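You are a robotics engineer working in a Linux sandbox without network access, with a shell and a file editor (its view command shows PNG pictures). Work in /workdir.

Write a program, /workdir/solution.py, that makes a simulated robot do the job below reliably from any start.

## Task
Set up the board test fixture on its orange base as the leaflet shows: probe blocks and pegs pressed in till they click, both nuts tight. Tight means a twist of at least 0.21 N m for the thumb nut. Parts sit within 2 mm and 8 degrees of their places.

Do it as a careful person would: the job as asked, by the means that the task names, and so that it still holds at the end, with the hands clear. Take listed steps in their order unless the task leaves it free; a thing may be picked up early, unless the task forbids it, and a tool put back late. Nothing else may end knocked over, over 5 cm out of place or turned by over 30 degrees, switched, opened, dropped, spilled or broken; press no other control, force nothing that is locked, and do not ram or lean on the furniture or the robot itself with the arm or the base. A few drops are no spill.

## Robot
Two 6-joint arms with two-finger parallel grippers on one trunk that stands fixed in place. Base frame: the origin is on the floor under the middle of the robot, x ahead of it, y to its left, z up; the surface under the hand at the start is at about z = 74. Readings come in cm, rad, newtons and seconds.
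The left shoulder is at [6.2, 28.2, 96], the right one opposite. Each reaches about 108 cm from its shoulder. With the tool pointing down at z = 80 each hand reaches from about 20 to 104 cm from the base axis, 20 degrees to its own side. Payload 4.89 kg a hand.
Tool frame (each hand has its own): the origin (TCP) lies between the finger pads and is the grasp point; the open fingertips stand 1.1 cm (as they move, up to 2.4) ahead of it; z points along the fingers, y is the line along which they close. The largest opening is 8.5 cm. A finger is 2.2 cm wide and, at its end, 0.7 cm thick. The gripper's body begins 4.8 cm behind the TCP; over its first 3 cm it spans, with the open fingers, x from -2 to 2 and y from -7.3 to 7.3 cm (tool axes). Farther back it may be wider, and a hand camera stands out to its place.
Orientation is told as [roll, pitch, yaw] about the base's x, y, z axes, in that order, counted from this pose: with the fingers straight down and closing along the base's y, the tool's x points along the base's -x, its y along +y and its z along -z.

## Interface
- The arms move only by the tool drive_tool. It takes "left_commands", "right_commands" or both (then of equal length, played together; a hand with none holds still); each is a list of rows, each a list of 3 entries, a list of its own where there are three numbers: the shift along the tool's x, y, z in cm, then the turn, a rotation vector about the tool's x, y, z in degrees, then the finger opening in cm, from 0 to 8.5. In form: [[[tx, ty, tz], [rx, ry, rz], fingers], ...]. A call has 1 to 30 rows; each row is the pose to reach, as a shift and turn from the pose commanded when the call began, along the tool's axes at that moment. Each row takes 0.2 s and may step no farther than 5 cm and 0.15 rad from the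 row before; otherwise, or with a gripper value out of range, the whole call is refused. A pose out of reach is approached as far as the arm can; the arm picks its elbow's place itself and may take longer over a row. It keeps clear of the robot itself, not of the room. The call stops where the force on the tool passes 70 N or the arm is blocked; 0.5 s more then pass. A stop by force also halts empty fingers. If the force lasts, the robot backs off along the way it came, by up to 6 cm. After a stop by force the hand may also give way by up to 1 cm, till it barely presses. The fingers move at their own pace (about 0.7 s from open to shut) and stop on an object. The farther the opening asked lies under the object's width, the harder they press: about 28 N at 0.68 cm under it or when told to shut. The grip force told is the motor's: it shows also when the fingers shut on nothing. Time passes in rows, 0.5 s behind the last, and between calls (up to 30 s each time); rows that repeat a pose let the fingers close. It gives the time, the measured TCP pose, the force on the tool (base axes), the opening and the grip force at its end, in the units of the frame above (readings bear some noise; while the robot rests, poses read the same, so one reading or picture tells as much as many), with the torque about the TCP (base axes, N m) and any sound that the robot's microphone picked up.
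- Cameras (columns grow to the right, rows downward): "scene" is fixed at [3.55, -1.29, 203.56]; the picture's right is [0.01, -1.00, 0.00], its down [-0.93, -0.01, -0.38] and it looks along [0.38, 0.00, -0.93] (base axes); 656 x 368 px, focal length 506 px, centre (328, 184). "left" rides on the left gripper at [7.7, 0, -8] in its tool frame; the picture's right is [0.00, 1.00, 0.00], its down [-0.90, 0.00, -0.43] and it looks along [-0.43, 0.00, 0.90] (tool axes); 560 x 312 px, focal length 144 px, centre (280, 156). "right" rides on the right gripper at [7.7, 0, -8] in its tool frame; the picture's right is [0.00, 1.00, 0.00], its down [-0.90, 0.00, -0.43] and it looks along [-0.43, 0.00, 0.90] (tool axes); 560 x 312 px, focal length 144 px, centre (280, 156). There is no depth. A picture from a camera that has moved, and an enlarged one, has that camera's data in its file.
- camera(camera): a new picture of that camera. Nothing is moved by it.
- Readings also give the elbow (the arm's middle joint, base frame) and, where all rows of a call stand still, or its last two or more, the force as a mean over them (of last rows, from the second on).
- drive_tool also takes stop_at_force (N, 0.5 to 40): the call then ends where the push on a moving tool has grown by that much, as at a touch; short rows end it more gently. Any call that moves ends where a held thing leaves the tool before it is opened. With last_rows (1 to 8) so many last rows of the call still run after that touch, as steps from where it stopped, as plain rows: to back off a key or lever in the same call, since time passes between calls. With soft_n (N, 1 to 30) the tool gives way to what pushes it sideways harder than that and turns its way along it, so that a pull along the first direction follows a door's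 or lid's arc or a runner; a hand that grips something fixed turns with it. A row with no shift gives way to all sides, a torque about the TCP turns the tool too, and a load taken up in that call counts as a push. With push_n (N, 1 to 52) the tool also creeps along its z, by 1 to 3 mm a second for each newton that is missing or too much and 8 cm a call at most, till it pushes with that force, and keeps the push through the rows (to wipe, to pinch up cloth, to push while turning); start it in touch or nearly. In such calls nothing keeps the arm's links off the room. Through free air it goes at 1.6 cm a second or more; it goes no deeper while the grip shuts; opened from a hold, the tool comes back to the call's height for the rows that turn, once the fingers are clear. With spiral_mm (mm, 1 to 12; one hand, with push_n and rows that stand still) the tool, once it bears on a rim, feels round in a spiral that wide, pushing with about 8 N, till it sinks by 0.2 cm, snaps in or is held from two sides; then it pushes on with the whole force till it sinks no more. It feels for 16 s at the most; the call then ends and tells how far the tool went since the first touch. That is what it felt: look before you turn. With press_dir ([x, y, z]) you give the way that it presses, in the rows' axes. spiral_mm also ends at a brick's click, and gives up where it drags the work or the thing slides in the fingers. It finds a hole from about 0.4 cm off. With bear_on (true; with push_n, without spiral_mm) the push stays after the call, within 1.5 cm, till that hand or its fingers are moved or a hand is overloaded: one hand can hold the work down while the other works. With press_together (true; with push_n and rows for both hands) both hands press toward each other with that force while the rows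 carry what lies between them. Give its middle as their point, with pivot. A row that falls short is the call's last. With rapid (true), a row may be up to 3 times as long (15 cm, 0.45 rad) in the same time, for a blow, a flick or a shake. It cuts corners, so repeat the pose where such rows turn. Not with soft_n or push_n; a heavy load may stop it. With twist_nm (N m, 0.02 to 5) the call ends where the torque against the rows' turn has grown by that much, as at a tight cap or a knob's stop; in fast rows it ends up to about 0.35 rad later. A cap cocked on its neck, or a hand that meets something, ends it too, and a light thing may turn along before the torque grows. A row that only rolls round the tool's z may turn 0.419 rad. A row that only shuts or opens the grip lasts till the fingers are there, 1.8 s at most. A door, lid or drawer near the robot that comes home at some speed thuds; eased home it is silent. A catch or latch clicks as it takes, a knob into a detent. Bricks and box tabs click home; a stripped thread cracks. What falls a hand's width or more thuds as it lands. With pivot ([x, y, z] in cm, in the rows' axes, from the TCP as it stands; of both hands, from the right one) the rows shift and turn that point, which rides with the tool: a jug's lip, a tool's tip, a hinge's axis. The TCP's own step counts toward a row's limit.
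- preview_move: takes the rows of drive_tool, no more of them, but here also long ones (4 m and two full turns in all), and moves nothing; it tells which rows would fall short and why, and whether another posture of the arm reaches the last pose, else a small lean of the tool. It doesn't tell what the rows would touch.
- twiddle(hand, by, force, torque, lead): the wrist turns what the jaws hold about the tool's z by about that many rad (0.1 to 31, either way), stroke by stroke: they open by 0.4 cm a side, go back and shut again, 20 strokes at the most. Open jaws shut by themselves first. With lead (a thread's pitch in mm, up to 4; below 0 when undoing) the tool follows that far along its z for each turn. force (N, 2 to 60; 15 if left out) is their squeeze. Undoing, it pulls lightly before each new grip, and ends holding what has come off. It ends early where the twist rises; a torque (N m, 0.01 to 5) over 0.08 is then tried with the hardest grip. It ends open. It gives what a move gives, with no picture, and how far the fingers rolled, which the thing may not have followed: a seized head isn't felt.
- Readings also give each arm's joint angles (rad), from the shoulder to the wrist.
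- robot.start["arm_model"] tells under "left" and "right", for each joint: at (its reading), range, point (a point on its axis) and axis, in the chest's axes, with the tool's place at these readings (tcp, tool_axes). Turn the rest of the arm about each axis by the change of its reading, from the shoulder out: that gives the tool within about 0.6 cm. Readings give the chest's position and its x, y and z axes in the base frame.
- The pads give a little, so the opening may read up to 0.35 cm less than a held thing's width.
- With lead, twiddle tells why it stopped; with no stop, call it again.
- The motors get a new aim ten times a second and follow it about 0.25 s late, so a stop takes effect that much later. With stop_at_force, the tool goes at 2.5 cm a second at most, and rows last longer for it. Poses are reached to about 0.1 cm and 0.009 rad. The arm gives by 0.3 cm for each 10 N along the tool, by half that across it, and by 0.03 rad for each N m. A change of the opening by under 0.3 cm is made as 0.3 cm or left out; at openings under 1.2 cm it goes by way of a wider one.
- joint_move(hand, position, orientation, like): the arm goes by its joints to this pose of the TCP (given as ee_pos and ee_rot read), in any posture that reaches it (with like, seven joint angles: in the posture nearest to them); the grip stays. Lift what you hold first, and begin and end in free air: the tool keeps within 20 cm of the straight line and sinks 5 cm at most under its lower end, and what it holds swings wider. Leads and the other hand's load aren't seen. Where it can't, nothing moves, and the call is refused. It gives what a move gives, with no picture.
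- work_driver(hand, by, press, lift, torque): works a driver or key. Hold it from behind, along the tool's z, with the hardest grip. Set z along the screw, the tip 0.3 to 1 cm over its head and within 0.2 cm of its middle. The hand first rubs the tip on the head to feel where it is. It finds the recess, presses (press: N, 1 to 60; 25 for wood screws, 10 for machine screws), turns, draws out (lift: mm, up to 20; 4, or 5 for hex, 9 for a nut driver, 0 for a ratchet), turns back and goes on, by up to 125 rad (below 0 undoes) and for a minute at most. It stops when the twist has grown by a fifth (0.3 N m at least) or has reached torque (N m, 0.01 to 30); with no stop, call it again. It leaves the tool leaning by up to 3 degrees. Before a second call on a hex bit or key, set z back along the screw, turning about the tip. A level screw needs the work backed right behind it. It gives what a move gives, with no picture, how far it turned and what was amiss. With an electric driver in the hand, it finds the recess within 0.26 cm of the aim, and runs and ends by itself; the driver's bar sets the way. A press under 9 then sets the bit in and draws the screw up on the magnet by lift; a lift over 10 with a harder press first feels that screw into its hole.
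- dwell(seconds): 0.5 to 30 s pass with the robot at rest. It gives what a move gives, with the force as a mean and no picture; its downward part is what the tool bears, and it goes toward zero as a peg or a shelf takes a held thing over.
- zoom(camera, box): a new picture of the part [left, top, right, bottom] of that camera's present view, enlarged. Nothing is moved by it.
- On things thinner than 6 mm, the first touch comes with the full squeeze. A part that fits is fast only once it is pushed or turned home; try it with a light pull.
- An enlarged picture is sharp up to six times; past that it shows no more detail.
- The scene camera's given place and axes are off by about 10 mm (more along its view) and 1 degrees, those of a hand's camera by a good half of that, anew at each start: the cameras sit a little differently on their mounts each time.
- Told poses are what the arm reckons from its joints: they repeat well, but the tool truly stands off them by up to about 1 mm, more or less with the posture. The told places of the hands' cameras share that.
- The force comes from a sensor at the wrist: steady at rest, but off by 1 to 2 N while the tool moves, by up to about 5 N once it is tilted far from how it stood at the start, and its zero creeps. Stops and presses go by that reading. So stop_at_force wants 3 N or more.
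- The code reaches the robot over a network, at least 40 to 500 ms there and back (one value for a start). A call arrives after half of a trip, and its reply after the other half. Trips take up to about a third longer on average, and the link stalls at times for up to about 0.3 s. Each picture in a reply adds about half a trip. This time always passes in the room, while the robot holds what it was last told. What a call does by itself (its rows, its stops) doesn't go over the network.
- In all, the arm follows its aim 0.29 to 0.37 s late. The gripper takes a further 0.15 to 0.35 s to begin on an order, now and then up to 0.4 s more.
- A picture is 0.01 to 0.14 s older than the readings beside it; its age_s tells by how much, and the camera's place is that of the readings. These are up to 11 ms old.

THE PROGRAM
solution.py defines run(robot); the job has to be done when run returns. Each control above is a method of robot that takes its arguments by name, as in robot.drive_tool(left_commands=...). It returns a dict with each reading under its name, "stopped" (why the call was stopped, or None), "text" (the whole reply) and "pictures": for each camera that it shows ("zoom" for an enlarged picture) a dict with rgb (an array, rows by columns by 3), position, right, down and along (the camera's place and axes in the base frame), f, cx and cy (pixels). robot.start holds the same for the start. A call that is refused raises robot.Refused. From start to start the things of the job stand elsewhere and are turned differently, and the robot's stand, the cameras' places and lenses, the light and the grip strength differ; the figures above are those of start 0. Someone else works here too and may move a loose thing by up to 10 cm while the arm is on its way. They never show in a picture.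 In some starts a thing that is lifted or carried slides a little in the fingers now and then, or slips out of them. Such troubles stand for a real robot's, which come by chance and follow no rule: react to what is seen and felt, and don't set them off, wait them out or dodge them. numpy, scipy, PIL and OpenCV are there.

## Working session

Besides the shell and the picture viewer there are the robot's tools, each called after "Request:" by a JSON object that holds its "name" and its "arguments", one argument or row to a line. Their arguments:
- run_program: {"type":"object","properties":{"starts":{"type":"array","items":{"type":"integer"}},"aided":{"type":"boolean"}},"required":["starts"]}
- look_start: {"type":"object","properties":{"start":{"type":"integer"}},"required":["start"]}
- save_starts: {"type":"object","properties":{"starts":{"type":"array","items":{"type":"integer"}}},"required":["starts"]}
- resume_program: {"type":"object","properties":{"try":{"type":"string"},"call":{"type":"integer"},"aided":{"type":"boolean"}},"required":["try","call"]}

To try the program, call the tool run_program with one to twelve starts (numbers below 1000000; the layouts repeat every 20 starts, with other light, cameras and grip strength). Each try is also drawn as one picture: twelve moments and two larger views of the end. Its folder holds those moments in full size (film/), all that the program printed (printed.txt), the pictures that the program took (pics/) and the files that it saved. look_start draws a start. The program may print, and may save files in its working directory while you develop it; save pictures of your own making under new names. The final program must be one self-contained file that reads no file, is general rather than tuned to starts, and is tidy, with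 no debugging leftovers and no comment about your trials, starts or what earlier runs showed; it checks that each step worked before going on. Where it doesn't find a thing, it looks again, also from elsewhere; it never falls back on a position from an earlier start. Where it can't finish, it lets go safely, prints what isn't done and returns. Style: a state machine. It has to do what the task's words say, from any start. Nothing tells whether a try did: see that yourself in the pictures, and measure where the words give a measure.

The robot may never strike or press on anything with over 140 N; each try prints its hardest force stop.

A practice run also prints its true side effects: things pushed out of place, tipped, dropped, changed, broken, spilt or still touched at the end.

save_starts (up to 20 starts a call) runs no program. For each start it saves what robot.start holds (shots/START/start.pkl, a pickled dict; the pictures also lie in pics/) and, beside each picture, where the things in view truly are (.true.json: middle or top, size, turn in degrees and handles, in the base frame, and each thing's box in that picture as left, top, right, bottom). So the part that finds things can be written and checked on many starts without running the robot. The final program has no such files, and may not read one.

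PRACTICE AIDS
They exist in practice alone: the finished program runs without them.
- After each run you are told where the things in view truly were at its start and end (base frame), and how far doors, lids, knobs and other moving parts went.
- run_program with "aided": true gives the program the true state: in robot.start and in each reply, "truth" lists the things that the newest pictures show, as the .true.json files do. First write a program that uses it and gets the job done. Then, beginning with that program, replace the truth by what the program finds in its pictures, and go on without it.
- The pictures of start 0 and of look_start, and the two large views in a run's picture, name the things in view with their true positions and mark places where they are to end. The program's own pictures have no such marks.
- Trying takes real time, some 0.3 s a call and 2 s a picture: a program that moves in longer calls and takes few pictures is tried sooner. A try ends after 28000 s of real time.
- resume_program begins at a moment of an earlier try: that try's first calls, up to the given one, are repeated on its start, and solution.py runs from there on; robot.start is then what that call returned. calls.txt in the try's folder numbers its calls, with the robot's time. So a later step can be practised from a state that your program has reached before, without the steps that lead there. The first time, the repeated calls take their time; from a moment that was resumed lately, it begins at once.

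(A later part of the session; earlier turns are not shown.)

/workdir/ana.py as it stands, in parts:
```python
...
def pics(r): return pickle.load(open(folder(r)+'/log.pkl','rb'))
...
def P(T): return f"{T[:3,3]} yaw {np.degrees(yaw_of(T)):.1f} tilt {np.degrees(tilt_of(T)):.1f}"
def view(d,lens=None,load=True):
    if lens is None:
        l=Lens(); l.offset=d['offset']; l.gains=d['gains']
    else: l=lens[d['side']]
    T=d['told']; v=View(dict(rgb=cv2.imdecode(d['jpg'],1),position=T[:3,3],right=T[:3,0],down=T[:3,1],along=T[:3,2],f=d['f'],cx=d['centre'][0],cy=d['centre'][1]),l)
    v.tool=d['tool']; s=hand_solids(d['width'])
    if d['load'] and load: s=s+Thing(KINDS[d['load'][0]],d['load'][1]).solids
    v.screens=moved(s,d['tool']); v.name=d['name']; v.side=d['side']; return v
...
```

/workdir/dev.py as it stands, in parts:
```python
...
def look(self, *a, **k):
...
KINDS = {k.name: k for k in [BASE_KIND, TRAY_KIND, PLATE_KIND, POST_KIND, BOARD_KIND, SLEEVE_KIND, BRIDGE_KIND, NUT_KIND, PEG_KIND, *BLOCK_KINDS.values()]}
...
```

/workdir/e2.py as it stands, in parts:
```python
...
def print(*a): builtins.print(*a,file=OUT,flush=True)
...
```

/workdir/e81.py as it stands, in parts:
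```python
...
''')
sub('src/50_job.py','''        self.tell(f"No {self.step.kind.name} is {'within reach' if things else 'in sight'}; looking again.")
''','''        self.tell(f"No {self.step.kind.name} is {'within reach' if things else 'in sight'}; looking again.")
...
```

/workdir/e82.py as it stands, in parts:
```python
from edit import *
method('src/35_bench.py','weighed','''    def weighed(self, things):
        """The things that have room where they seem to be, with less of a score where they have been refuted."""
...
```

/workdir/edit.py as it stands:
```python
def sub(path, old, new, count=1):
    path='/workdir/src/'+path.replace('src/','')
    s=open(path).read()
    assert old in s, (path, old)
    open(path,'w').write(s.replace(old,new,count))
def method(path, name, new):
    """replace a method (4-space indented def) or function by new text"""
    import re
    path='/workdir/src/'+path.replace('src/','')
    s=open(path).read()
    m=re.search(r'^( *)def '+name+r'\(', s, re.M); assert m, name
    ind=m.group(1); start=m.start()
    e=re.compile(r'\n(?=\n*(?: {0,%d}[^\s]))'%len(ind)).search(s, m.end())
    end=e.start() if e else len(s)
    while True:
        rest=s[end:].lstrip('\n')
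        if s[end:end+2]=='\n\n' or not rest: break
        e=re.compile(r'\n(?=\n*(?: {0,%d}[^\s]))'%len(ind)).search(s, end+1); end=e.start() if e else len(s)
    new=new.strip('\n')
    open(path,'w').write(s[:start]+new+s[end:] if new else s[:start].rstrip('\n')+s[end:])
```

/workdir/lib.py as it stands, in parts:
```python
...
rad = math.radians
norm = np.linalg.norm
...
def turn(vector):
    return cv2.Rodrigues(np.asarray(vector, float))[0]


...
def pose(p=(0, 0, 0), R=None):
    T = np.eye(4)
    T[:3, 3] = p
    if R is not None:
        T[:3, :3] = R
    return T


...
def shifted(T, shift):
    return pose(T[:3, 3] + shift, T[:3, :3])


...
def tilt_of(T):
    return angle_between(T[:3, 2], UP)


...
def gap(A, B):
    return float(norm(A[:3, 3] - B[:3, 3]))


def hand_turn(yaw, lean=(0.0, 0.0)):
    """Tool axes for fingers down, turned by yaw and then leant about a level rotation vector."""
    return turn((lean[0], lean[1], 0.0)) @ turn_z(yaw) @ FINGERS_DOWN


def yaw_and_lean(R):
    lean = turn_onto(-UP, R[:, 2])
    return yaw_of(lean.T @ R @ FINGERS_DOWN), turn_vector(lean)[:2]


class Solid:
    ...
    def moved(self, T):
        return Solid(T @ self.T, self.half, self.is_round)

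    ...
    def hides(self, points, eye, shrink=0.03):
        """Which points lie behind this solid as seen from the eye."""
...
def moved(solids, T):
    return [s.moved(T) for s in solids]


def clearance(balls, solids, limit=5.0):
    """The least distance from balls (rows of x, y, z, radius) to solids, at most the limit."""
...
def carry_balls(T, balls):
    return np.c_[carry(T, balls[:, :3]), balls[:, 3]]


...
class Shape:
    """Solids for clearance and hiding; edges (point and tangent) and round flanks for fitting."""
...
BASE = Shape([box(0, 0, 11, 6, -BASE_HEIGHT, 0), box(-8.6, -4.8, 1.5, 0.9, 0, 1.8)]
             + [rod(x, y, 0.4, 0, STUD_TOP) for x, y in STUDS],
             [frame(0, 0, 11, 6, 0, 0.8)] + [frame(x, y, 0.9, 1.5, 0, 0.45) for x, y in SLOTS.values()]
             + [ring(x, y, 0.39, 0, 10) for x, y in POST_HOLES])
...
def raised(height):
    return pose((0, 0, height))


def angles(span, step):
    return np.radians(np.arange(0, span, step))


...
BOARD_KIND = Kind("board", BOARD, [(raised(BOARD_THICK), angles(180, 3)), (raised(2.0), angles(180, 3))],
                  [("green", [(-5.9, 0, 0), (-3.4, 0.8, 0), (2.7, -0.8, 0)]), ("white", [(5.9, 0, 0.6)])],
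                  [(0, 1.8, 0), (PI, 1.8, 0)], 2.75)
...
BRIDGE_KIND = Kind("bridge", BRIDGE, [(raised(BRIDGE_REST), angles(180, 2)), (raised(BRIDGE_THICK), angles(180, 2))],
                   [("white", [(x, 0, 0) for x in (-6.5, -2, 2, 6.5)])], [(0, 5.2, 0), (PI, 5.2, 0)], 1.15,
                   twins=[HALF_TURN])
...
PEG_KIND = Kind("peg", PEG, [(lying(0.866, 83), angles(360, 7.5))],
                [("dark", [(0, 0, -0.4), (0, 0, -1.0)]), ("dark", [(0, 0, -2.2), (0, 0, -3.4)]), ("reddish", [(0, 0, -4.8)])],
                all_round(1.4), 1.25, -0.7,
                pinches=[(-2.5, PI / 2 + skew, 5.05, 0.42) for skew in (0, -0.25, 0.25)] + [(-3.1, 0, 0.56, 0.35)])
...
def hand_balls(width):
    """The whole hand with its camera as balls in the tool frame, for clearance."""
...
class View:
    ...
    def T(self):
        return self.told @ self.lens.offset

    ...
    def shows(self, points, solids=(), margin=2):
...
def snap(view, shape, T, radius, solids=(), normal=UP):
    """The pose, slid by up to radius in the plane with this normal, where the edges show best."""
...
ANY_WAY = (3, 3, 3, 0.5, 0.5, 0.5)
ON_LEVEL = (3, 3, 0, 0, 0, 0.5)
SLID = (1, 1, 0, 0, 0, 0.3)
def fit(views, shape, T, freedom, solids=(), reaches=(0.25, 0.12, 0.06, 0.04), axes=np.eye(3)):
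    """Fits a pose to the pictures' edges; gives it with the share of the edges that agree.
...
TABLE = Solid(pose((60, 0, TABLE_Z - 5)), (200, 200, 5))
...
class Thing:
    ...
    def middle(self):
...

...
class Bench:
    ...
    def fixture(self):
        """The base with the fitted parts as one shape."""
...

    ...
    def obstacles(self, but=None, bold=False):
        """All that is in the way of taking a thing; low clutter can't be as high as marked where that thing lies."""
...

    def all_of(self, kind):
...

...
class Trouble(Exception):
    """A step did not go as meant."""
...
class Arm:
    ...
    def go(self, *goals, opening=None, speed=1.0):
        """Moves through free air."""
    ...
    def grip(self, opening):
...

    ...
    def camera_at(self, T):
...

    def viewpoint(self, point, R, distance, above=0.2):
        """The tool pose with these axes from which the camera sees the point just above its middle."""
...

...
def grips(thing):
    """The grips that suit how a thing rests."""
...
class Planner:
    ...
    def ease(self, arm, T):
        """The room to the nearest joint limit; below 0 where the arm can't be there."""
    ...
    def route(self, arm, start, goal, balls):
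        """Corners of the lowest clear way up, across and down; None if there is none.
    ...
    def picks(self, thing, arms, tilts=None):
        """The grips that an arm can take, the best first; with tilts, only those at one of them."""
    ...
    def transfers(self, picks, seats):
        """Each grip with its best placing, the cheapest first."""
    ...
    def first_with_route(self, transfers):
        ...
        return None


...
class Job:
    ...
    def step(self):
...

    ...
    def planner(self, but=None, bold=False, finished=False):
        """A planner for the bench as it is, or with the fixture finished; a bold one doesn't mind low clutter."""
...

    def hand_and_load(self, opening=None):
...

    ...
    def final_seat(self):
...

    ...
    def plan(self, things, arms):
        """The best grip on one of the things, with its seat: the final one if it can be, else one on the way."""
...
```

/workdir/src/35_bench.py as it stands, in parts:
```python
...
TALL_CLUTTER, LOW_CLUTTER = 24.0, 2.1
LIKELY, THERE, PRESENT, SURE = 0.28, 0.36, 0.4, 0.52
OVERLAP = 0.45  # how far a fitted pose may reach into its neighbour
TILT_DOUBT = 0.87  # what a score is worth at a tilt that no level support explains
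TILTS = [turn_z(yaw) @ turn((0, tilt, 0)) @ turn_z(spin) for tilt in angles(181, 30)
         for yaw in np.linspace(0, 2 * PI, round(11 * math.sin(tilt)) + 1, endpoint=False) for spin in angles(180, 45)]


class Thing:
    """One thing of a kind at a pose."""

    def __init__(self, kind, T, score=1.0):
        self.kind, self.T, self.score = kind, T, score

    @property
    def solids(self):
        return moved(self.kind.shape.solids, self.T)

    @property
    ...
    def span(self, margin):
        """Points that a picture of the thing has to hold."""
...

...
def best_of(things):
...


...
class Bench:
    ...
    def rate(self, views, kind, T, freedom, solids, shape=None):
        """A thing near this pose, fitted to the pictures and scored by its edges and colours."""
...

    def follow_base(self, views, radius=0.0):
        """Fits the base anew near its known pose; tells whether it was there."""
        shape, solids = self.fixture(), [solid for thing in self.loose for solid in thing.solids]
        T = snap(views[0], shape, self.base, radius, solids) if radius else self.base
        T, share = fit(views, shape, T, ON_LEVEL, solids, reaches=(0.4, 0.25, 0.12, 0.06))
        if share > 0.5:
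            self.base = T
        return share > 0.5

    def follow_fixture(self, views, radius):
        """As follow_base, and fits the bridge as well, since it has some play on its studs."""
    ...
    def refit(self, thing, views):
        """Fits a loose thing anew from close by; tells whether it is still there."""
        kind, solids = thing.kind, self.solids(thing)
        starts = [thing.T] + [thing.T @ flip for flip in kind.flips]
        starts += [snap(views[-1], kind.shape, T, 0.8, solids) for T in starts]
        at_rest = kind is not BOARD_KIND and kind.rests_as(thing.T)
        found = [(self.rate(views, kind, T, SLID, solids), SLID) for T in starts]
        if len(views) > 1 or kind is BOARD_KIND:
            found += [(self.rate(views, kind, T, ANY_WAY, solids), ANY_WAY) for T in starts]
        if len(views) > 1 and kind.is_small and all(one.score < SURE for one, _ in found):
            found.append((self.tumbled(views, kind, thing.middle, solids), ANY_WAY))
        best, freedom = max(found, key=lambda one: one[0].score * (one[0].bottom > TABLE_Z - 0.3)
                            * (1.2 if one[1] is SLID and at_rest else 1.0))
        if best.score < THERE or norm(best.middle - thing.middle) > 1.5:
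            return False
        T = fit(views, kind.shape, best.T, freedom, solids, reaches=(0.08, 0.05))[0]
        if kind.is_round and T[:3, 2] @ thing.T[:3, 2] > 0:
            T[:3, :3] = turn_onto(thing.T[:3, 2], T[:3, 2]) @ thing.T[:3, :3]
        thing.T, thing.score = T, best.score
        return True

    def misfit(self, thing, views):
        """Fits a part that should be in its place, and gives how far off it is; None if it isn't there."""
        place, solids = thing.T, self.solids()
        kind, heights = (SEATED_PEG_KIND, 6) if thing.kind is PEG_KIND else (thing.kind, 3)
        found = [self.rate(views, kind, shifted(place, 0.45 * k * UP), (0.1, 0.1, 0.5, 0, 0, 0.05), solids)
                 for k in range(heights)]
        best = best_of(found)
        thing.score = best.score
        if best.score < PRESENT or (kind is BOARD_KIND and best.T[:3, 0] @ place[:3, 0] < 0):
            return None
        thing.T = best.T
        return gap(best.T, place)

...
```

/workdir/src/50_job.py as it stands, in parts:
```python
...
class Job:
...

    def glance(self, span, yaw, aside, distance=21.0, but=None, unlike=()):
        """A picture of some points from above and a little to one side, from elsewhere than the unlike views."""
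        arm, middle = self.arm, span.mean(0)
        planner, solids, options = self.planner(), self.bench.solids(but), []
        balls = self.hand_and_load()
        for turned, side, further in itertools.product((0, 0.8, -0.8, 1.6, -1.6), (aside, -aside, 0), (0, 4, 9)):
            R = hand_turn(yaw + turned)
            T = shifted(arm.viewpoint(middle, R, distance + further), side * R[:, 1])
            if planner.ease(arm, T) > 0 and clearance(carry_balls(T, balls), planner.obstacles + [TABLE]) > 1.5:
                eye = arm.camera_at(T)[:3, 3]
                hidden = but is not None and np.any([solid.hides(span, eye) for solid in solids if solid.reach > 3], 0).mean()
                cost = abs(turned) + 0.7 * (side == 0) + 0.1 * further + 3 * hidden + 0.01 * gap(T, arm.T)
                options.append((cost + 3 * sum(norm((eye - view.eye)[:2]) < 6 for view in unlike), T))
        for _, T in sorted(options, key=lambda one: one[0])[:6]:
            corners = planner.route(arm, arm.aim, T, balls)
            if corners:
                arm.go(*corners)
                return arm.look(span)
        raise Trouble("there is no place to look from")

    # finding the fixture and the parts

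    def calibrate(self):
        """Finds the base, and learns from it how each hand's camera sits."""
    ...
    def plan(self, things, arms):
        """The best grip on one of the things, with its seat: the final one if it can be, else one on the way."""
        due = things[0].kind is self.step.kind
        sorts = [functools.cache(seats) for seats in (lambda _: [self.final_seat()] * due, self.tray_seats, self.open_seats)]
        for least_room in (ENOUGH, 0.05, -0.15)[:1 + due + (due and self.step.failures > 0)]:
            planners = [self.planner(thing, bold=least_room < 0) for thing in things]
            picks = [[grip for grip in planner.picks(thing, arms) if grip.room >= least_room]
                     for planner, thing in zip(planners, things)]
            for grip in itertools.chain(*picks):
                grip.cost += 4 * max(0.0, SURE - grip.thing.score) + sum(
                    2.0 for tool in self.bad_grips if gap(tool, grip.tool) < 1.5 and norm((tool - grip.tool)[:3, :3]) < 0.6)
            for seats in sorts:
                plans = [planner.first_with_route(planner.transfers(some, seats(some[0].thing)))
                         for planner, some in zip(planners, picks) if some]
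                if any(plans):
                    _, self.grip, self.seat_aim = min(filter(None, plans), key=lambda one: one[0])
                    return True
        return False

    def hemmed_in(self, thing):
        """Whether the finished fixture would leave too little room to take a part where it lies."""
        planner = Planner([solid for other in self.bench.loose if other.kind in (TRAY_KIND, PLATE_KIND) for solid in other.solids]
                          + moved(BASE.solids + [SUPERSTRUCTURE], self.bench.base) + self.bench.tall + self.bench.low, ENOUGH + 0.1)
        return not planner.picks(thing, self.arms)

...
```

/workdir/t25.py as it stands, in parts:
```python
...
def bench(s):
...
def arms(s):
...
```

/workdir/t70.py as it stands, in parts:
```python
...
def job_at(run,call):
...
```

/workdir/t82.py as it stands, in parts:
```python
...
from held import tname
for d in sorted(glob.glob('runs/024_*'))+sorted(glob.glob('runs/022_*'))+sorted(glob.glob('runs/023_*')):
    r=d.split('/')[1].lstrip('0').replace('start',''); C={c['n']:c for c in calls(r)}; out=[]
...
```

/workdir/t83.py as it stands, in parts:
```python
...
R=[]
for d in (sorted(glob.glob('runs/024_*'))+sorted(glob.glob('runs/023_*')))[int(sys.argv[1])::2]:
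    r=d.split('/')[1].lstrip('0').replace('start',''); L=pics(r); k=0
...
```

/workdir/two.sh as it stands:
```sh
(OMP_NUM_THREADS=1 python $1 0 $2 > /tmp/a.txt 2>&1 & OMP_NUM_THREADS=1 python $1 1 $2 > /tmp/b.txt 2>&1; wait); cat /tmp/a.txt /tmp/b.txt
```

```bash
cd /workdir && cat > t84.py <<'E'
from t70 import *
j=job_at('24_77',412)
th=min(j.bench.all_of(PEG_KIND),key=lambda t:t.middle[0])
print(j.plan([th],j.arms), j.grip.arm.side, np.degrees(yaw_and_lean(j.grip.tool[:3,:3])[0]), yaw_and_lean(j.grip.tool[:3,:3])[1])
for a in j.arms: a.T=a.aim=a.parking
pl=j.planner(); middle=th.middle
for arm in j.arms:
    j.arm=arm; balls=j.hand_and_load()
    print(arm.side, len(pl.picks(th,[arm])), [(round(g.cost,2),round(np.degrees(g.tilt))) for g in pl.picks(th,[arm])][:8])
    for lean in ((0,0),(.4,0),(-.4,0),(0,.4),(0,-.4)):
        n=[]
        for yaw in angles(360,45):
            c=0
            for side,further in itertools.product((7,-7,0),(0,4,9)):
                R=hand_turn(yaw,lean); T=shifted(arm.viewpoint(middle,R,21+further),side*R[:,1])
                if pl.ease(arm,T)>0 and clearance(carry_balls(T,balls),pl.obstacles+[TABLE])>1.5: c+=1+9*bool(pl.route(arm,arm.aim,T,balls))
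            n.append(c)
        print(lean,n)
E
python t84.py
```

```text
True right 67.07825563682296 [ 0.85 -0.36]
left 0 []
(0, 0) [90, 90, 80, 90, 60, 80, 90, 90]
(0.4, 0) [90, 90, 90, 70, 90, 90, 90, 90]
(-0.4, 0) [90, 80, 60, 50, 70, 50, 60, 90]
(0, 0.4) [90, 90, 90, 90, 30, 90, 90, 90]
(0, -0.4) [0, 0, 0, 0, 0, 0, 0, 0]
right 0 []
(0, 0) [0, 0, 0, 0, 0, 0, 0, 0]
(0.4, 0) [50, 40, 30, 40, 50, 30, 90, 60]
(-0.4, 0) [0, 0, 0, 0, 0, 0, 0, 0]
(0, 0.4) [0, 0, 0, 0, 0, 0, 0, 0]
(0, -0.4) [0, 0, 0, 0, 0, 0, 0, 0]
```

```bash
cd /workdir && cat > t85.py <<'E'
from t70 import *
for run,call,kind in (('24_63',279,BRIDGE_KIND),('24_72',274,BRIDGE_KIND),('24_67',200,BOARD_KIND)):
    j=job_at(run,call); th=j.bench.all_of(kind)[0]; b=j.bench
    print(run,P(th.T),'base',P(b.base))
    for g in grips(th):
        for play in (2.2,1.2,.8):
            balls=carry_balls(g.tool,np.vstack([hand_balls(g.width+play),hand_balls(g.width)]))
            named=[('fix',s) for s in moved(b.fixture().solids,b.base)]+[(t.kind.name,s) for t in b.loose if t is not th for s in t.solids]+[('tall',s) for s in b.tall]+[('low',s) for s in b.low if s in b.obstacles(th)]+[('rest',s) for s in b.rests]
            print('  ',play,[(n,round(clearance(balls,[s]),2),s.T[:3,3],s.half) for n,s in named if clearance(balls,[s])<.4])
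    for bold in (0,1):
        pl=j.planner(th,bold=bold); pk=pl.picks(th,j.arms); tr=pl.transfers(pk,[j.final_seat()])
        print('  bold',bold,[(g.arm.side,round(g.room,2),round(g.cost,2)) for g in pk],len(tr),bool(pl.first_with_route(tr)))
E
python t85.py; grep -A1 "^== choose \[bridge" runs/024_start63/log.txt runs/024_start72/log.txt | cut -c1-200;  grep -A1 "^== choose \[board" runs/024_start67/log.txt | cut -c1-200
```

```text
24_63 [44.59 -3.66 76.8 ] yaw 85.0 tilt 0.0 base [62.   -6.13 77.2 ] yaw 177.7 tilt 0.0
   2.2 [('low', -0.18, array([49.17, -5.65, 75.05]), array([1.42, 3.52, 1.05]))]
   1.2 [('low', -0.18, array([49.17, -5.65, 75.05]), array([1.42, 3.52, 1.05]))]
   0.8 [('low', -0.18, array([49.17, -5.65, 75.05]), array([1.42, 3.52, 1.05]))]
   2.2 [('low', -0.18, array([49.17, -5.65, 75.05]), array([1.42, 3.52, 1.05]))]
   1.2 [('low', -0.18, array([49.17, -5.65, 75.05]), array([1.42, 3.52, 1.05]))]
   0.8 [('low', -0.18, array([49.17, -5.65, 75.05]), array([1.42, 3.52, 1.05]))]
  bold 0 [] 0 False
  bold 1 [('right', 0.6, np.float64(0.21)), ('right', 0.6, np.float64(0.22)), ('left', 0.6, np.float64(0.45)), ('left', 0.6, np.float64(0.47))] 4 True
24_72 [39.21  3.03 76.8 ] yaw 88.0 tilt 0.0 base [50.83  2.76 77.2 ] yaw -87.7 tilt 0.0
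   2.2 [('low', 0.12, array([43.61, -2.06, 75.05]), array([1.05, 4.65, 1.05]))]
   1.2 [('low', 0.08, array([43.61, -2.06, 75.05]), array([1.05, 4.65, 1.05]))]
   0.8 [('low', -0.02, array([43.61, -2.06, 75.05]), array([1.05, 4.65, 1.05]))]
   2.2 [('low', 0.12, array([43.61, -2.06, 75.05]), array([1.05, 4.65, 1.05]))]
   1.2 [('low', 0.08, array([43.61, -2.06, 75.05]), array([1.05, 4.65, 1.05]))]
   0.8 [('low', -0.02, array([43.61, -2.06, 75.05]), array([1.05, 4.65, 1.05]))]
  bold 0 [] 0 False
  bold 1 [('right', 0.57, np.float64(0.23)), ('right', 0.57, np.float64(0.55)), ('left', 0.57, np.float64(0.56)), ('left', 0.57, np.float64(0.57))] 4 True
24_67 [ 60.59 -14.09  75.73] yaw -2.6 tilt 21.2 base [53.67  3.07 77.2 ] yaw -90.1 tilt 0.0
   2.2 [('low', -0.39, array([ 59.45, -19.51,  75.05]), array([2.7 , 2.55, 1.05]))]
   1.2 [('low', -0.31, array([ 59.45, -19.51,  75.05]), array([2.7 , 2.55, 1.05]))]
   0.8 [('low', -0.16, array([ 59.45, -19.51,  75.05]), array([2.7 , 2.55, 1.05]))]
   2.2 [('low', -0.39, array([ 59.45, -19.51,  75.05]), array([2.7 , 2.55, 1.05]))]
   1.2 [('low', -0.31, array([ 59.45, -19.51,  75.05]), array([2.7 , 2.55, 1.05]))]
   0.8 [('low', -0.16, array([ 59.45, -19.51,  75.05]), array([2.7 , 2.55, 1.05]))]
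  bold 0 [] 0 False
  bold 1 [('left', 0.6, np.float64(0.22)), ('left', 0.6, np.float64(0.23)), ('right', 0.6, np.float64(0.25))] 3 True
runs/024_start63/log.txt:== choose [bridge 11] t=484 cpu=54 call=279
runs/024_start63/log.txt-    plan: False
--
runs/024_start63/log.txt:== choose [bridge 11] t=509 cpu=76 call=304
runs/024_start63/log.txt-    plan: True right bridge at [44.6  -3.66 76.3 ] tilt 0 w 5.2 open 7.4 cost 0.29 final True [61.98 -6.17 83.4 ]
--
runs/024_start72/log.txt:== choose [bridge 11] t=458 cpu=41 call=274
runs/024_start72/log.txt-    plan: False
--
runs/024_start72/log.txt:== choose [bridge 11] t=482 cpu=64 call=299
runs/024_start72/log.txt-    plan: True right bridge at [39.21  3.04 76.3 ] tilt 0 w 5.2 open 7.4 cost 0.53 final True [50.81  2.78 83.4 ]
== choose [board 8] t=374 cpu=47 call=200
    plan: False
--
== choose [board 8] t=402 cpu=96 call=225
    plan: True right board at [ 60.62 -14.29  76.24] tilt 0 w 1.8 open 3.0 cost 0.17 final True [53.72  3.09 79.8 ]
```

```bash
cd /workdir && cp -r src src_bak8 && cat > e83.py <<'E'
from edit import *
method('35_bench.py','follow_base','''
    def follow_base(self, views, radius=0.0):
        """Fits the base anew near its known pose, in the end by its own edges alone; tells whether it was there."""
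        shape, solids = self.fixture(), [solid for thing in self.loose for solid in thing.solids]
        T = snap(views[0], shape, self.base, radius, solids) if radius else self.base
        T, share = fit(views, shape, T, ON_LEVEL, solids, reaches=(0.4, 0.25, 0.12, 0.06))
        if share > 0.5:
            self.base = fit(views, Shape(shape.solids, [BASE.edges]), T, SLID, solids, reaches=(0.2, 0.12, 0.06))[0]
        return share > 0.5
''')
sub('35_bench.py','''        if best.score < THERE or norm(best.middle - thing.middle) > 1.5:
            return False
''','''        gone = views[-1].shows(best.middle, solids)[0] and self.rate(views[-1:], kind, best.T, SLID, solids).score < GONE
        if gone or best.score < THERE or norm(best.middle - thing.middle) > 1.5:
            return False
''')
sub('35_bench.py','LIKELY, THERE, PRESENT, SURE = 0.28, 0.36, 0.4, 0.52','GONE, LIKELY, THERE, PRESENT, SURE = 0.2, 0.28, 0.36, 0.4, 0.52')
sub('35_bench.py','''        best = best_of(found)
        thing.score = best.score
''','''        for cocked in COCKED.get(kind, ()):
            one = self.rate(views, kind, place @ cocked, ANY_WAY, solids)
            found.append(Thing(kind, one.T, one.score * TILT_DOUBT * (tilt_of(one.T) > rad(2))))
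        best = best_of(found)
        thing.score = best.score
''')
sub('35_bench.py','''

class Thing:''','''COCKED = {BRIDGE_KIND: [pose((0, 0, 1.4), turn((0, tilt, 0))) for tilt in (0.15, -0.15)],  # with one end or side held up
          BOARD_KIND: [pose((0, 0, 0.45), turn(tilt)) for tilt in ((0, 0.07, 0), (0, -0.07, 0), (0.2, 0, 0), (-0.2, 0, 0))]}


class Thing:''')
s=open('src/35_bench.py').read().replace("angles(180, 45)]\nCOCKED","angles(180, 45)]\nCOCKED").replace("angles(180, 45)]COCKED","angles(180, 45)]\nCOCKED"); open('src/35_bench.py','w').write(s)
method('50_job.py','glance','''
    def glance(self, span, yaw, aside, distance=21.0, but=None, unlike=()):
        """A picture of some points from above and a little to one side, from elsewhere than the unlike views."""
        arm, middle = self.arm, span.mean(0)
        planner, balls = self.planner(), self.hand_and_load()
        screens = [solid for solid in self.bench.solids(but) if but is not None and solid.reach > 3]
        for leans in ([(0, 0)], [(0.4, 0), (-0.4, 0), (0, 0.4), (0, -0.4)]):
            options = []
            for lean, turned, side, further in itertools.product(leans, (0, 0.8, -0.8, 1.6, -1.6), (aside, -aside, 0), (0, 4, 9)):
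                R = hand_turn(yaw + turned, lean)
                T = shifted(arm.viewpoint(middle, R, distance + further), side * R[:, 1])
                if planner.ease(arm, T) > 0 and clearance(carry_balls(T, balls), planner.obstacles + [TABLE]) > 1.5:
                    eye = arm.camera_at(T)[:3, 3]
                    hidden = np.any([solid.hides(span, eye) for solid in screens], 0).mean()
                    cost = abs(turned) + 0.7 * (side == 0) + 0.1 * further + 3 * hidden + 0.01 * gap(T, arm.T)
                    options.append((cost + 3 * sum(norm((eye - view.eye)[:2]) < 6 for view in unlike), T))
            for _, T in sorted(options, key=lambda one: one[0])[:6]:
                corners = planner.route(arm, arm.aim, T, balls)
                if corners:
                    arm.go(*corners)
                    return arm.look(span)
        raise Trouble("there is no place to look from")
''')
sub('50_job.py','''            picks = [[grip for grip in planner.picks(thing, arms) if grip.room >= least_room]
                     for planner, thing in zip(planners, things)]
            for grip in itertools.chain(*picks):
                grip.cost += 4 * max(0.0, SURE - grip.thing.score) + sum(
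                    2.0 for tool in self.bad_grips if gap(tool, grip.tool) < 1.5 and norm((tool - grip.tool)[:3, :3]) < 0.6)
''','''            picks = [[grip for grip in planner.picks(thing, arms)
                      if grip.room >= least_room and (least_room < 0 or self.times_failed(grip) < 2)]
                     for planner, thing in zip(planners, things)]
            for grip in itertools.chain(*picks):
                grip.cost += 4 * max(0.0, SURE - grip.thing.score) + 2 * self.times_failed(grip)
''')
sub('50_job.py','''    def hemmed_in(self''','''    def times_failed(self, grip):
        return sum(gap(tool, grip.tool) < 1.5 and norm((tool - grip.tool)[:3, :3]) < 0.6 for tool in self.bad_grips)

    def hemmed_in(self''')
E
python e83.py && python build.py dev.py && sed -n 1,16p src/35_bench.py && cat > t86.py <<'E'
from ana import *
out=[]
for d in (sorted(glob.glob('runs/024_*'))+sorted(glob.glob('runs/022_*')))[int(sys.argv[1])::2]:
    r=d.split('/')[1].lstrip('0').replace('start',''); L=pics(r); vs=[]
    for k,p in enumerate(L):
        if p['name']!='check' or p['step'] not in('board','bridge'): vs=[]; continue
        vs.append(view(p)); b=bench(p); kind=KINDS[p['step']]
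        place=b.base@raised(2.6 if kind is BOARD_KIND else 6.2); t=Thing(kind,place); off=b.misfit(t,vs)
        print(r,k,len(vs),kind.name,None if off is None else round(off,2),P(t.T),round(t.score,2))
E
bash two.sh t86.py
```

```text
# ---------------------------------------------------------------- what lies on the bench

TABLE = Solid(pose((60, 0, TABLE_Z - 5)), (200, 200, 5))
SUPERSTRUCTURE = box(0, 0, 10.6, 2.6, 0, 7.7)  # the room that the finished fixture takes over its base
LEAFLET_LEAN = rad(28)
TALL_CLUTTER, LOW_CLUTTER = 24.0, 2.1
GONE, LIKELY, THERE, PRESENT, SURE = 0.2, 0.28, 0.36, 0.4, 0.52
OVERLAP = 0.45  # how far a fitted pose may reach into its neighbour
TILT_DOUBT = 0.87  # what a score is worth at a tilt that no level support explains
TILTS = [turn_z(yaw) @ turn((0, tilt, 0)) @ turn_z(spin) for tilt in angles(181, 30)
         for yaw in np.linspace(0, 2 * PI, round(11 * math.sin(tilt)) + 1, endpoint=False) for spin in angles(180, 45)]
COCKED = {BRIDGE_KIND: [pose((0, 0, 1.4), turn((0, tilt, 0))) for tilt in (0.15, -0.15)],  # with one end or side held up
          BOARD_KIND: [pose((0, 0, 0.45), turn(tilt)) for tilt in ((0, 0.07, 0), (0, -0.07, 0), (0.2, 0, 0), (-0.2, 0, 0))]}


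24_60 63 1 board 0.1 [63.6  -1.98 79.85] yaw -89.8 tilt 0.0 0.52
24_60 75 1 bridge 0.09 [63.6  -1.98 83.37] yaw -90.0 tilt 0.0 0.87
24_63 64 1 board 0.09 [61.99 -6.12 79.83] yaw 177.7 tilt 0.0 0.87
24_63 92 1 bridge 0.04 [62.   -6.15 83.38] yaw 177.5 tilt 0.0 0.77
24_66 63 1 board 0.11 [68.72 -7.07 79.88] yaw -90.1 tilt 0.0 0.72
24_66 75 1 bridge 0.03 [68.7  -7.04 83.37] yaw -90.0 tilt 0.0 0.83
24_71 65 1 board 0.05 [53.8   7.89 79.84] yaw -90.0 tilt 0.0 0.49
24_71 77 1 bridge 0.16 [53.69  7.99 83.4 ] yaw -90.0 tilt 0.0 0.85
24_74 66 1 board 0.11 [63.65 -2.11 79.89] yaw -90.1 tilt 0.0 0.68
24_74 78 1 bridge 0.05 [63.68 -2.08 83.42] yaw -90.1 tilt 0.0 0.73
24_77 64 1 board 0.08 [56.59  6.43 79.88] yaw -45.0 tilt 0.0 0.89
24_77 76 1 bridge 0.06 [56.6   6.45 83.35] yaw -44.9 tilt 0.0 0.83
22_21 62 1 board 0.06 [68.85  2.92 79.85] yaw -90.1 tilt 0.0 0.55
22_21 76 1 bridge 0.11 [68.84  3.07 83.41] yaw -89.6 tilt 0.0 0.85
22_25 62 1 board 0.08 [65.34  5.06 79.81] yaw 92.4 tilt 0.0 0.55
22_25 75 1 bridge 0.12 [65.35  5.05 83.52] yaw 92.2 tilt 0.0 0.81
22_28 64 1 board 0.11 [71.28  2.76 79.89] yaw -179.8 tilt 0.0 0.85
22_28 76 1 bridge 0.08 [71.19  2.72 83.47] yaw 180.0 tilt 0.0 0.71
22_30 65 1 board 0.05 [54.47  5.11 79.83] yaw 81.3 tilt 0.0 0.85
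22_30 77 1 bridge 0.08 [54.46  5.18 83.4 ] yaw 81.2 tilt 0.0 0.83
22_33 62 1 board 0.07 [71.52  2.95 79.86] yaw 10.7 tilt 0.0 0.88
22_33 75 1 bridge 0.11 [71.55  3.07 83.38] yaw 10.7 tilt 0.0 0.77
22_38 62 1 board 0.09 [68.57 -1.99 79.88] yaw -90.0 tilt 0.0 0.69
22_38 74 1 bridge 0.08 [68.62 -2.   83.45] yaw -90.1 tilt 0.0 0.71
24_61 64 1 board 0.06 [68.72  2.9  79.84] yaw -90.1 tilt 0.0 0.55
24_61 78 1 bridge 0.04 [68.7   3.03 83.37] yaw -89.8 tilt 0.0 0.87
24_64 64 1 board 0.12 [68.56 -1.92 79.9 ] yaw -90.0 tilt 0.0 0.6
24_64 76 1 bridge 0.13 [68.56 -1.95 83.4 ] yaw -89.9 tilt 0.0 0.88
24_67 79 1 board 0.08 [53.76  3.19 79.84] yaw -90.0 tilt 0.0 0.67
24_67 109 1 bridge 0.12 [53.66  3.11 83.43] yaw -89.8 tilt 0.0 0.87
24_72 65 1 board 0.06 [50.82  2.78 79.84] yaw -87.8 tilt 0.0 0.58
24_72 93 1 bridge 0.07 [50.79  2.74 83.38] yaw -87.7 tilt 0.0 0.88
24_75 65 1 board 0.07 [66.13  1.28 79.86] yaw -147.2 tilt 0.0 0.88
24_75 77 1 bridge 1.5 [66.22  1.43 84.89] yaw -147.6 tilt 8.1 0.66
24_75 78 2 bridge 1.42 [66.24  1.46 84.8 ] yaw -147.8 tilt 7.8 0.72
24_79 100 1 board 0.09 [65.93 -6.02 79.86] yaw -0.1 tilt 0.0 0.86
22_22 63 1 board 0.21 [60.5  -3.94 80.01] yaw 174.4 tilt 0.0 0.84
22_22 64 2 board 0.14 [60.54 -3.97 79.94] yaw 174.5 tilt 0.0 0.81
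22_22 76 1 bridge 0.09 [60.53 -3.99 83.39] yaw 174.5 tilt 0.0 0.73
22_27 78 1 board 0.05 [53.56  2.96 79.85] yaw -90.0 tilt 0.0 0.69
22_27 90 1 bridge 0.18 [53.45  2.89 83.43] yaw -90.1 tilt 0.0 0.77
22_29 62 1 board 0.11 [53.66  3.12 79.87] yaw -90.1 tilt 0.0 0.7
22_29 75 1 bridge 0.1 [53.73  3.02 83.42] yaw -90.0 tilt 0.0 0.84
22_32 62 1 board 0.06 [50.7   2.61 79.83] yaw -87.5 tilt 0.0 0.57
22_32 90 1 bridge 0.12 [50.72  2.68 83.46] yaw -87.5 tilt 0.0 0.84
22_36 62 1 board 0.09 [ 58.64 -11.83  79.86] yaw -90.1 tilt 0.0 0.71
22_36 74 1 bridge 0.08 [ 58.67 -11.93  83.38] yaw -90.0 tilt 0.0 0.85
```

```bash
cd /workdir && echo "024_start75 278" > RESUME && cat > hook.py <<'E'
job.step.placed=True; job.arm=job.arms[1]
job.bench.loose=[t for t in job.bench.loose if t.kind is not BRIDGE_KIND]
for a in job.arms: a.aim=a.T; a.opening=a.width
job.steps=job.steps[:1]
E
grep -n "^30[0-2]\|^ *30[0-2]" runs/024_start75/calls.txt | head
```

```text
300:300 516.4 s drive_tool
301:301 517.8 s drive_tool
302:302 518.0 s zoom
```

Request:
{"name": "resume_program", "arguments": {
  "try": "024_start75",
  "call": 301,
  "aided": true
}}

```text
start 75: the program ran to its end; ended at 519 s after 1 calls; force stops 0; side effects: none; picture: runs/025_start75/film.png
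truly, at the start (base frame, cm): fixture base middle [66.1, 1.5, 79.6], turned -147.0 degrees; support post middle [52.4, 26.4, 79.0], turned -88.0 degrees; support post middle [57.0, 26.5, 79.0], turned -88.0 degrees; support post middle [61.5, 26.7, 79.0], turned -88.0 degrees; support post middle [66.1, 26.8, 79.0], turned -88.0 degrees; main board middle [72.4, -23.9, 76.2], turned 173.0 degrees; pressure bridge middle [49.2, 3.0, 76.3], turned -92.0 degrees; spacer sleeve middle [72.1, 17.9, 76.6], turned -126.0 degrees; spacer sleeve middle [44.1, -16.6, 76.6], turned 5.0 degrees; blue probe block middle [52.5, 21.9, 78.7], turned -88.0 degrees; red probe block middle [57.1, 22.0, 78.7], turned -88.0 degrees; green probe block middle [61.7, 22.2, 78.7], turned -88.0 degrees; yellow probe block middle [66.3, 22.3, 78.7], turned -88.0 degrees; pressure peg middle [40.9, 3.3, 74.5], turned 150.0 degrees; pressure peg middle [75.6, 39.8, 74.6], turned 119.0 degrees; pressure peg middle [42.6, 12.4, 74.6], turned -43.0 degrees
truly, at the end (base frame, cm): fixture base middle [66.1, 1.5, 79.6], turned -147.0 degrees; support post middle [62.2, -3.5, 78.2], turned -87.0 degrees; support post middle [59.9, 0.0, 78.2], turned -87.0 degrees; support post middle [70.0, 6.5, 78.2], turned -87.0 degrees; support post middle [72.3, 3.0, 78.2], turned -103.0 degrees; main board middle [66.1, 1.4, 80.3], turned -147.0 degrees; pressure bridge middle [66.2, 1.6, 84.3], turned -148.0 degrees; spacer sleeve middle [73.8, 6.5, 79.8], turned -114.0 degrees; spacer sleeve middle [58.3, -3.5, 79.8], turned 1.0 degrees; blue probe block middle [65.6, 0.2, 77.9], turned -147.0 degrees; red probe block middle [69.3, 2.6, 77.9], turned -147.0 degrees; green probe block middle [62.9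, 0.4, 77.9], turned -147.0 degrees; yellow probe block middle [66.6, 2.8, 77.9], turned -147.0 degrees; pressure peg middle [40.9, 3.3, 74.5], turned 150.0 degrees; pressure peg middle [75.6, 39.8, 74.6], turned 119.0 degrees; pressure peg middle [42.6, 12.4, 74.6], turned -43.0 degrees
```

```bash
cd /workdir && cat runs/025_start75/log.txt
```

```text
Traceback (most recent call last):
  File "solution.py", line 2196, in run
    if os.path.exists('/workdir/hook.py'): exec(open('/workdir/hook.py').read(), globals())
                                           ~~~~^^^^^^^^^^^^^^^^^^^^^^^^^^^^^^^^^^^^^^^^^^^^
  File "<string>", line 1, in <module>
NameError: name 'job' is not defined. Did you mean: 'Job'?
```

```bash
cd /workdir && sed -i '1i job=NOW["job"]' hook.py && cat hook.py
```

```text
job=NOW["job"]
job.step.placed=True; job.arm=job.arms[1]
job.bench.loose=[t for t in job.bench.loose if t.kind is not BRIDGE_KIND]
for a in job.arms: a.aim=a.T; a.opening=a.width
job.steps=job.steps[:1]
```

Request:
{"name": "resume_program", "arguments": {
  "try": "024_start75",
  "call": 301,
  "aided": true
}}

```text
start 75: the program ran to its end; ended at 719 s after 142 calls; force stops 0; side effects: none; picture: runs/026_start75/film.png
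truly, at the start (base frame, cm): fixture base middle [66.1, 1.5, 79.6], turned -147.0 degrees; support post middle [52.4, 26.4, 79.0], turned -88.0 degrees; support post middle [57.0, 26.5, 79.0], turned -88.0 degrees; support post middle [61.5, 26.7, 79.0], turned -88.0 degrees; support post middle [66.1, 26.8, 79.0], turned -88.0 degrees; main board middle [72.4, -23.9, 76.2], turned 173.0 degrees; pressure bridge middle [49.2, 3.0, 76.3], turned -92.0 degrees; spacer sleeve middle [72.1, 17.9, 76.6], turned -126.0 degrees; spacer sleeve middle [44.1, -16.6, 76.6], turned 5.0 degrees; blue probe block middle [52.5, 21.9, 78.7], turned -88.0 degrees; red probe block middle [57.1, 22.0, 78.7], turned -88.0 degrees; green probe block middle [61.7, 22.2, 78.7], turned -88.0 degrees; yellow probe block middle [66.3, 22.3, 78.7], turned -88.0 degrees; pressure peg middle [40.9, 3.3, 74.5], turned 150.0 degrees; pressure peg middle [75.6, 39.8, 74.6], turned 119.0 degrees; pressure peg middle [42.6, 12.4, 74.6], turned -43.0 degrees
truly, at the end (base frame, cm): fixture base middle [34.5, -50.6, 79.6], turned 138.0 degrees; support post middle [28.7, -48.3, 78.2], turned -153.0 degrees; support post middle [31.4, -45.1, 78.2], turned -154.0 degrees; support post middle [40.5, -53.1, 78.2], turned -154.0 degrees; support post middle [37.9, -73.2, 74.7], turned 95.0 degrees; main board middle [29.4, -54.5, 77.9], turned 80.0 degrees; pressure bridge middle [41.3, -65.8, 81.5], turned -91.0 degrees; spacer sleeve middle [41.4, -56.7, 79.8], turned -159.0 degrees; spacer sleeve middle [27.7, -44.5, 79.8], turned -63.0 degrees; blue probe block middle [33.2, -50.5, 77.9], turned 138.0 degrees; red probe block middle [36.5, -53.4, 77.9], turned 139.0 degrees; green probe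 block middle [32.6, -47.9, 77.9], turned 139.0 degrees; yellow probe block middle [35.9, -50.8, 77.9], turned 138.0 degrees; pressure peg middle [40.9, 3.3, 74.5], turned 150.0 degrees; pressure peg middle [75.6, 39.8, 74.6], turned 119.0 degrees; pressure peg middle [42.6, 12.4, 74.6], turned -43.0 degrees
Not done: the bridge at [0. 0.] on the base.
```

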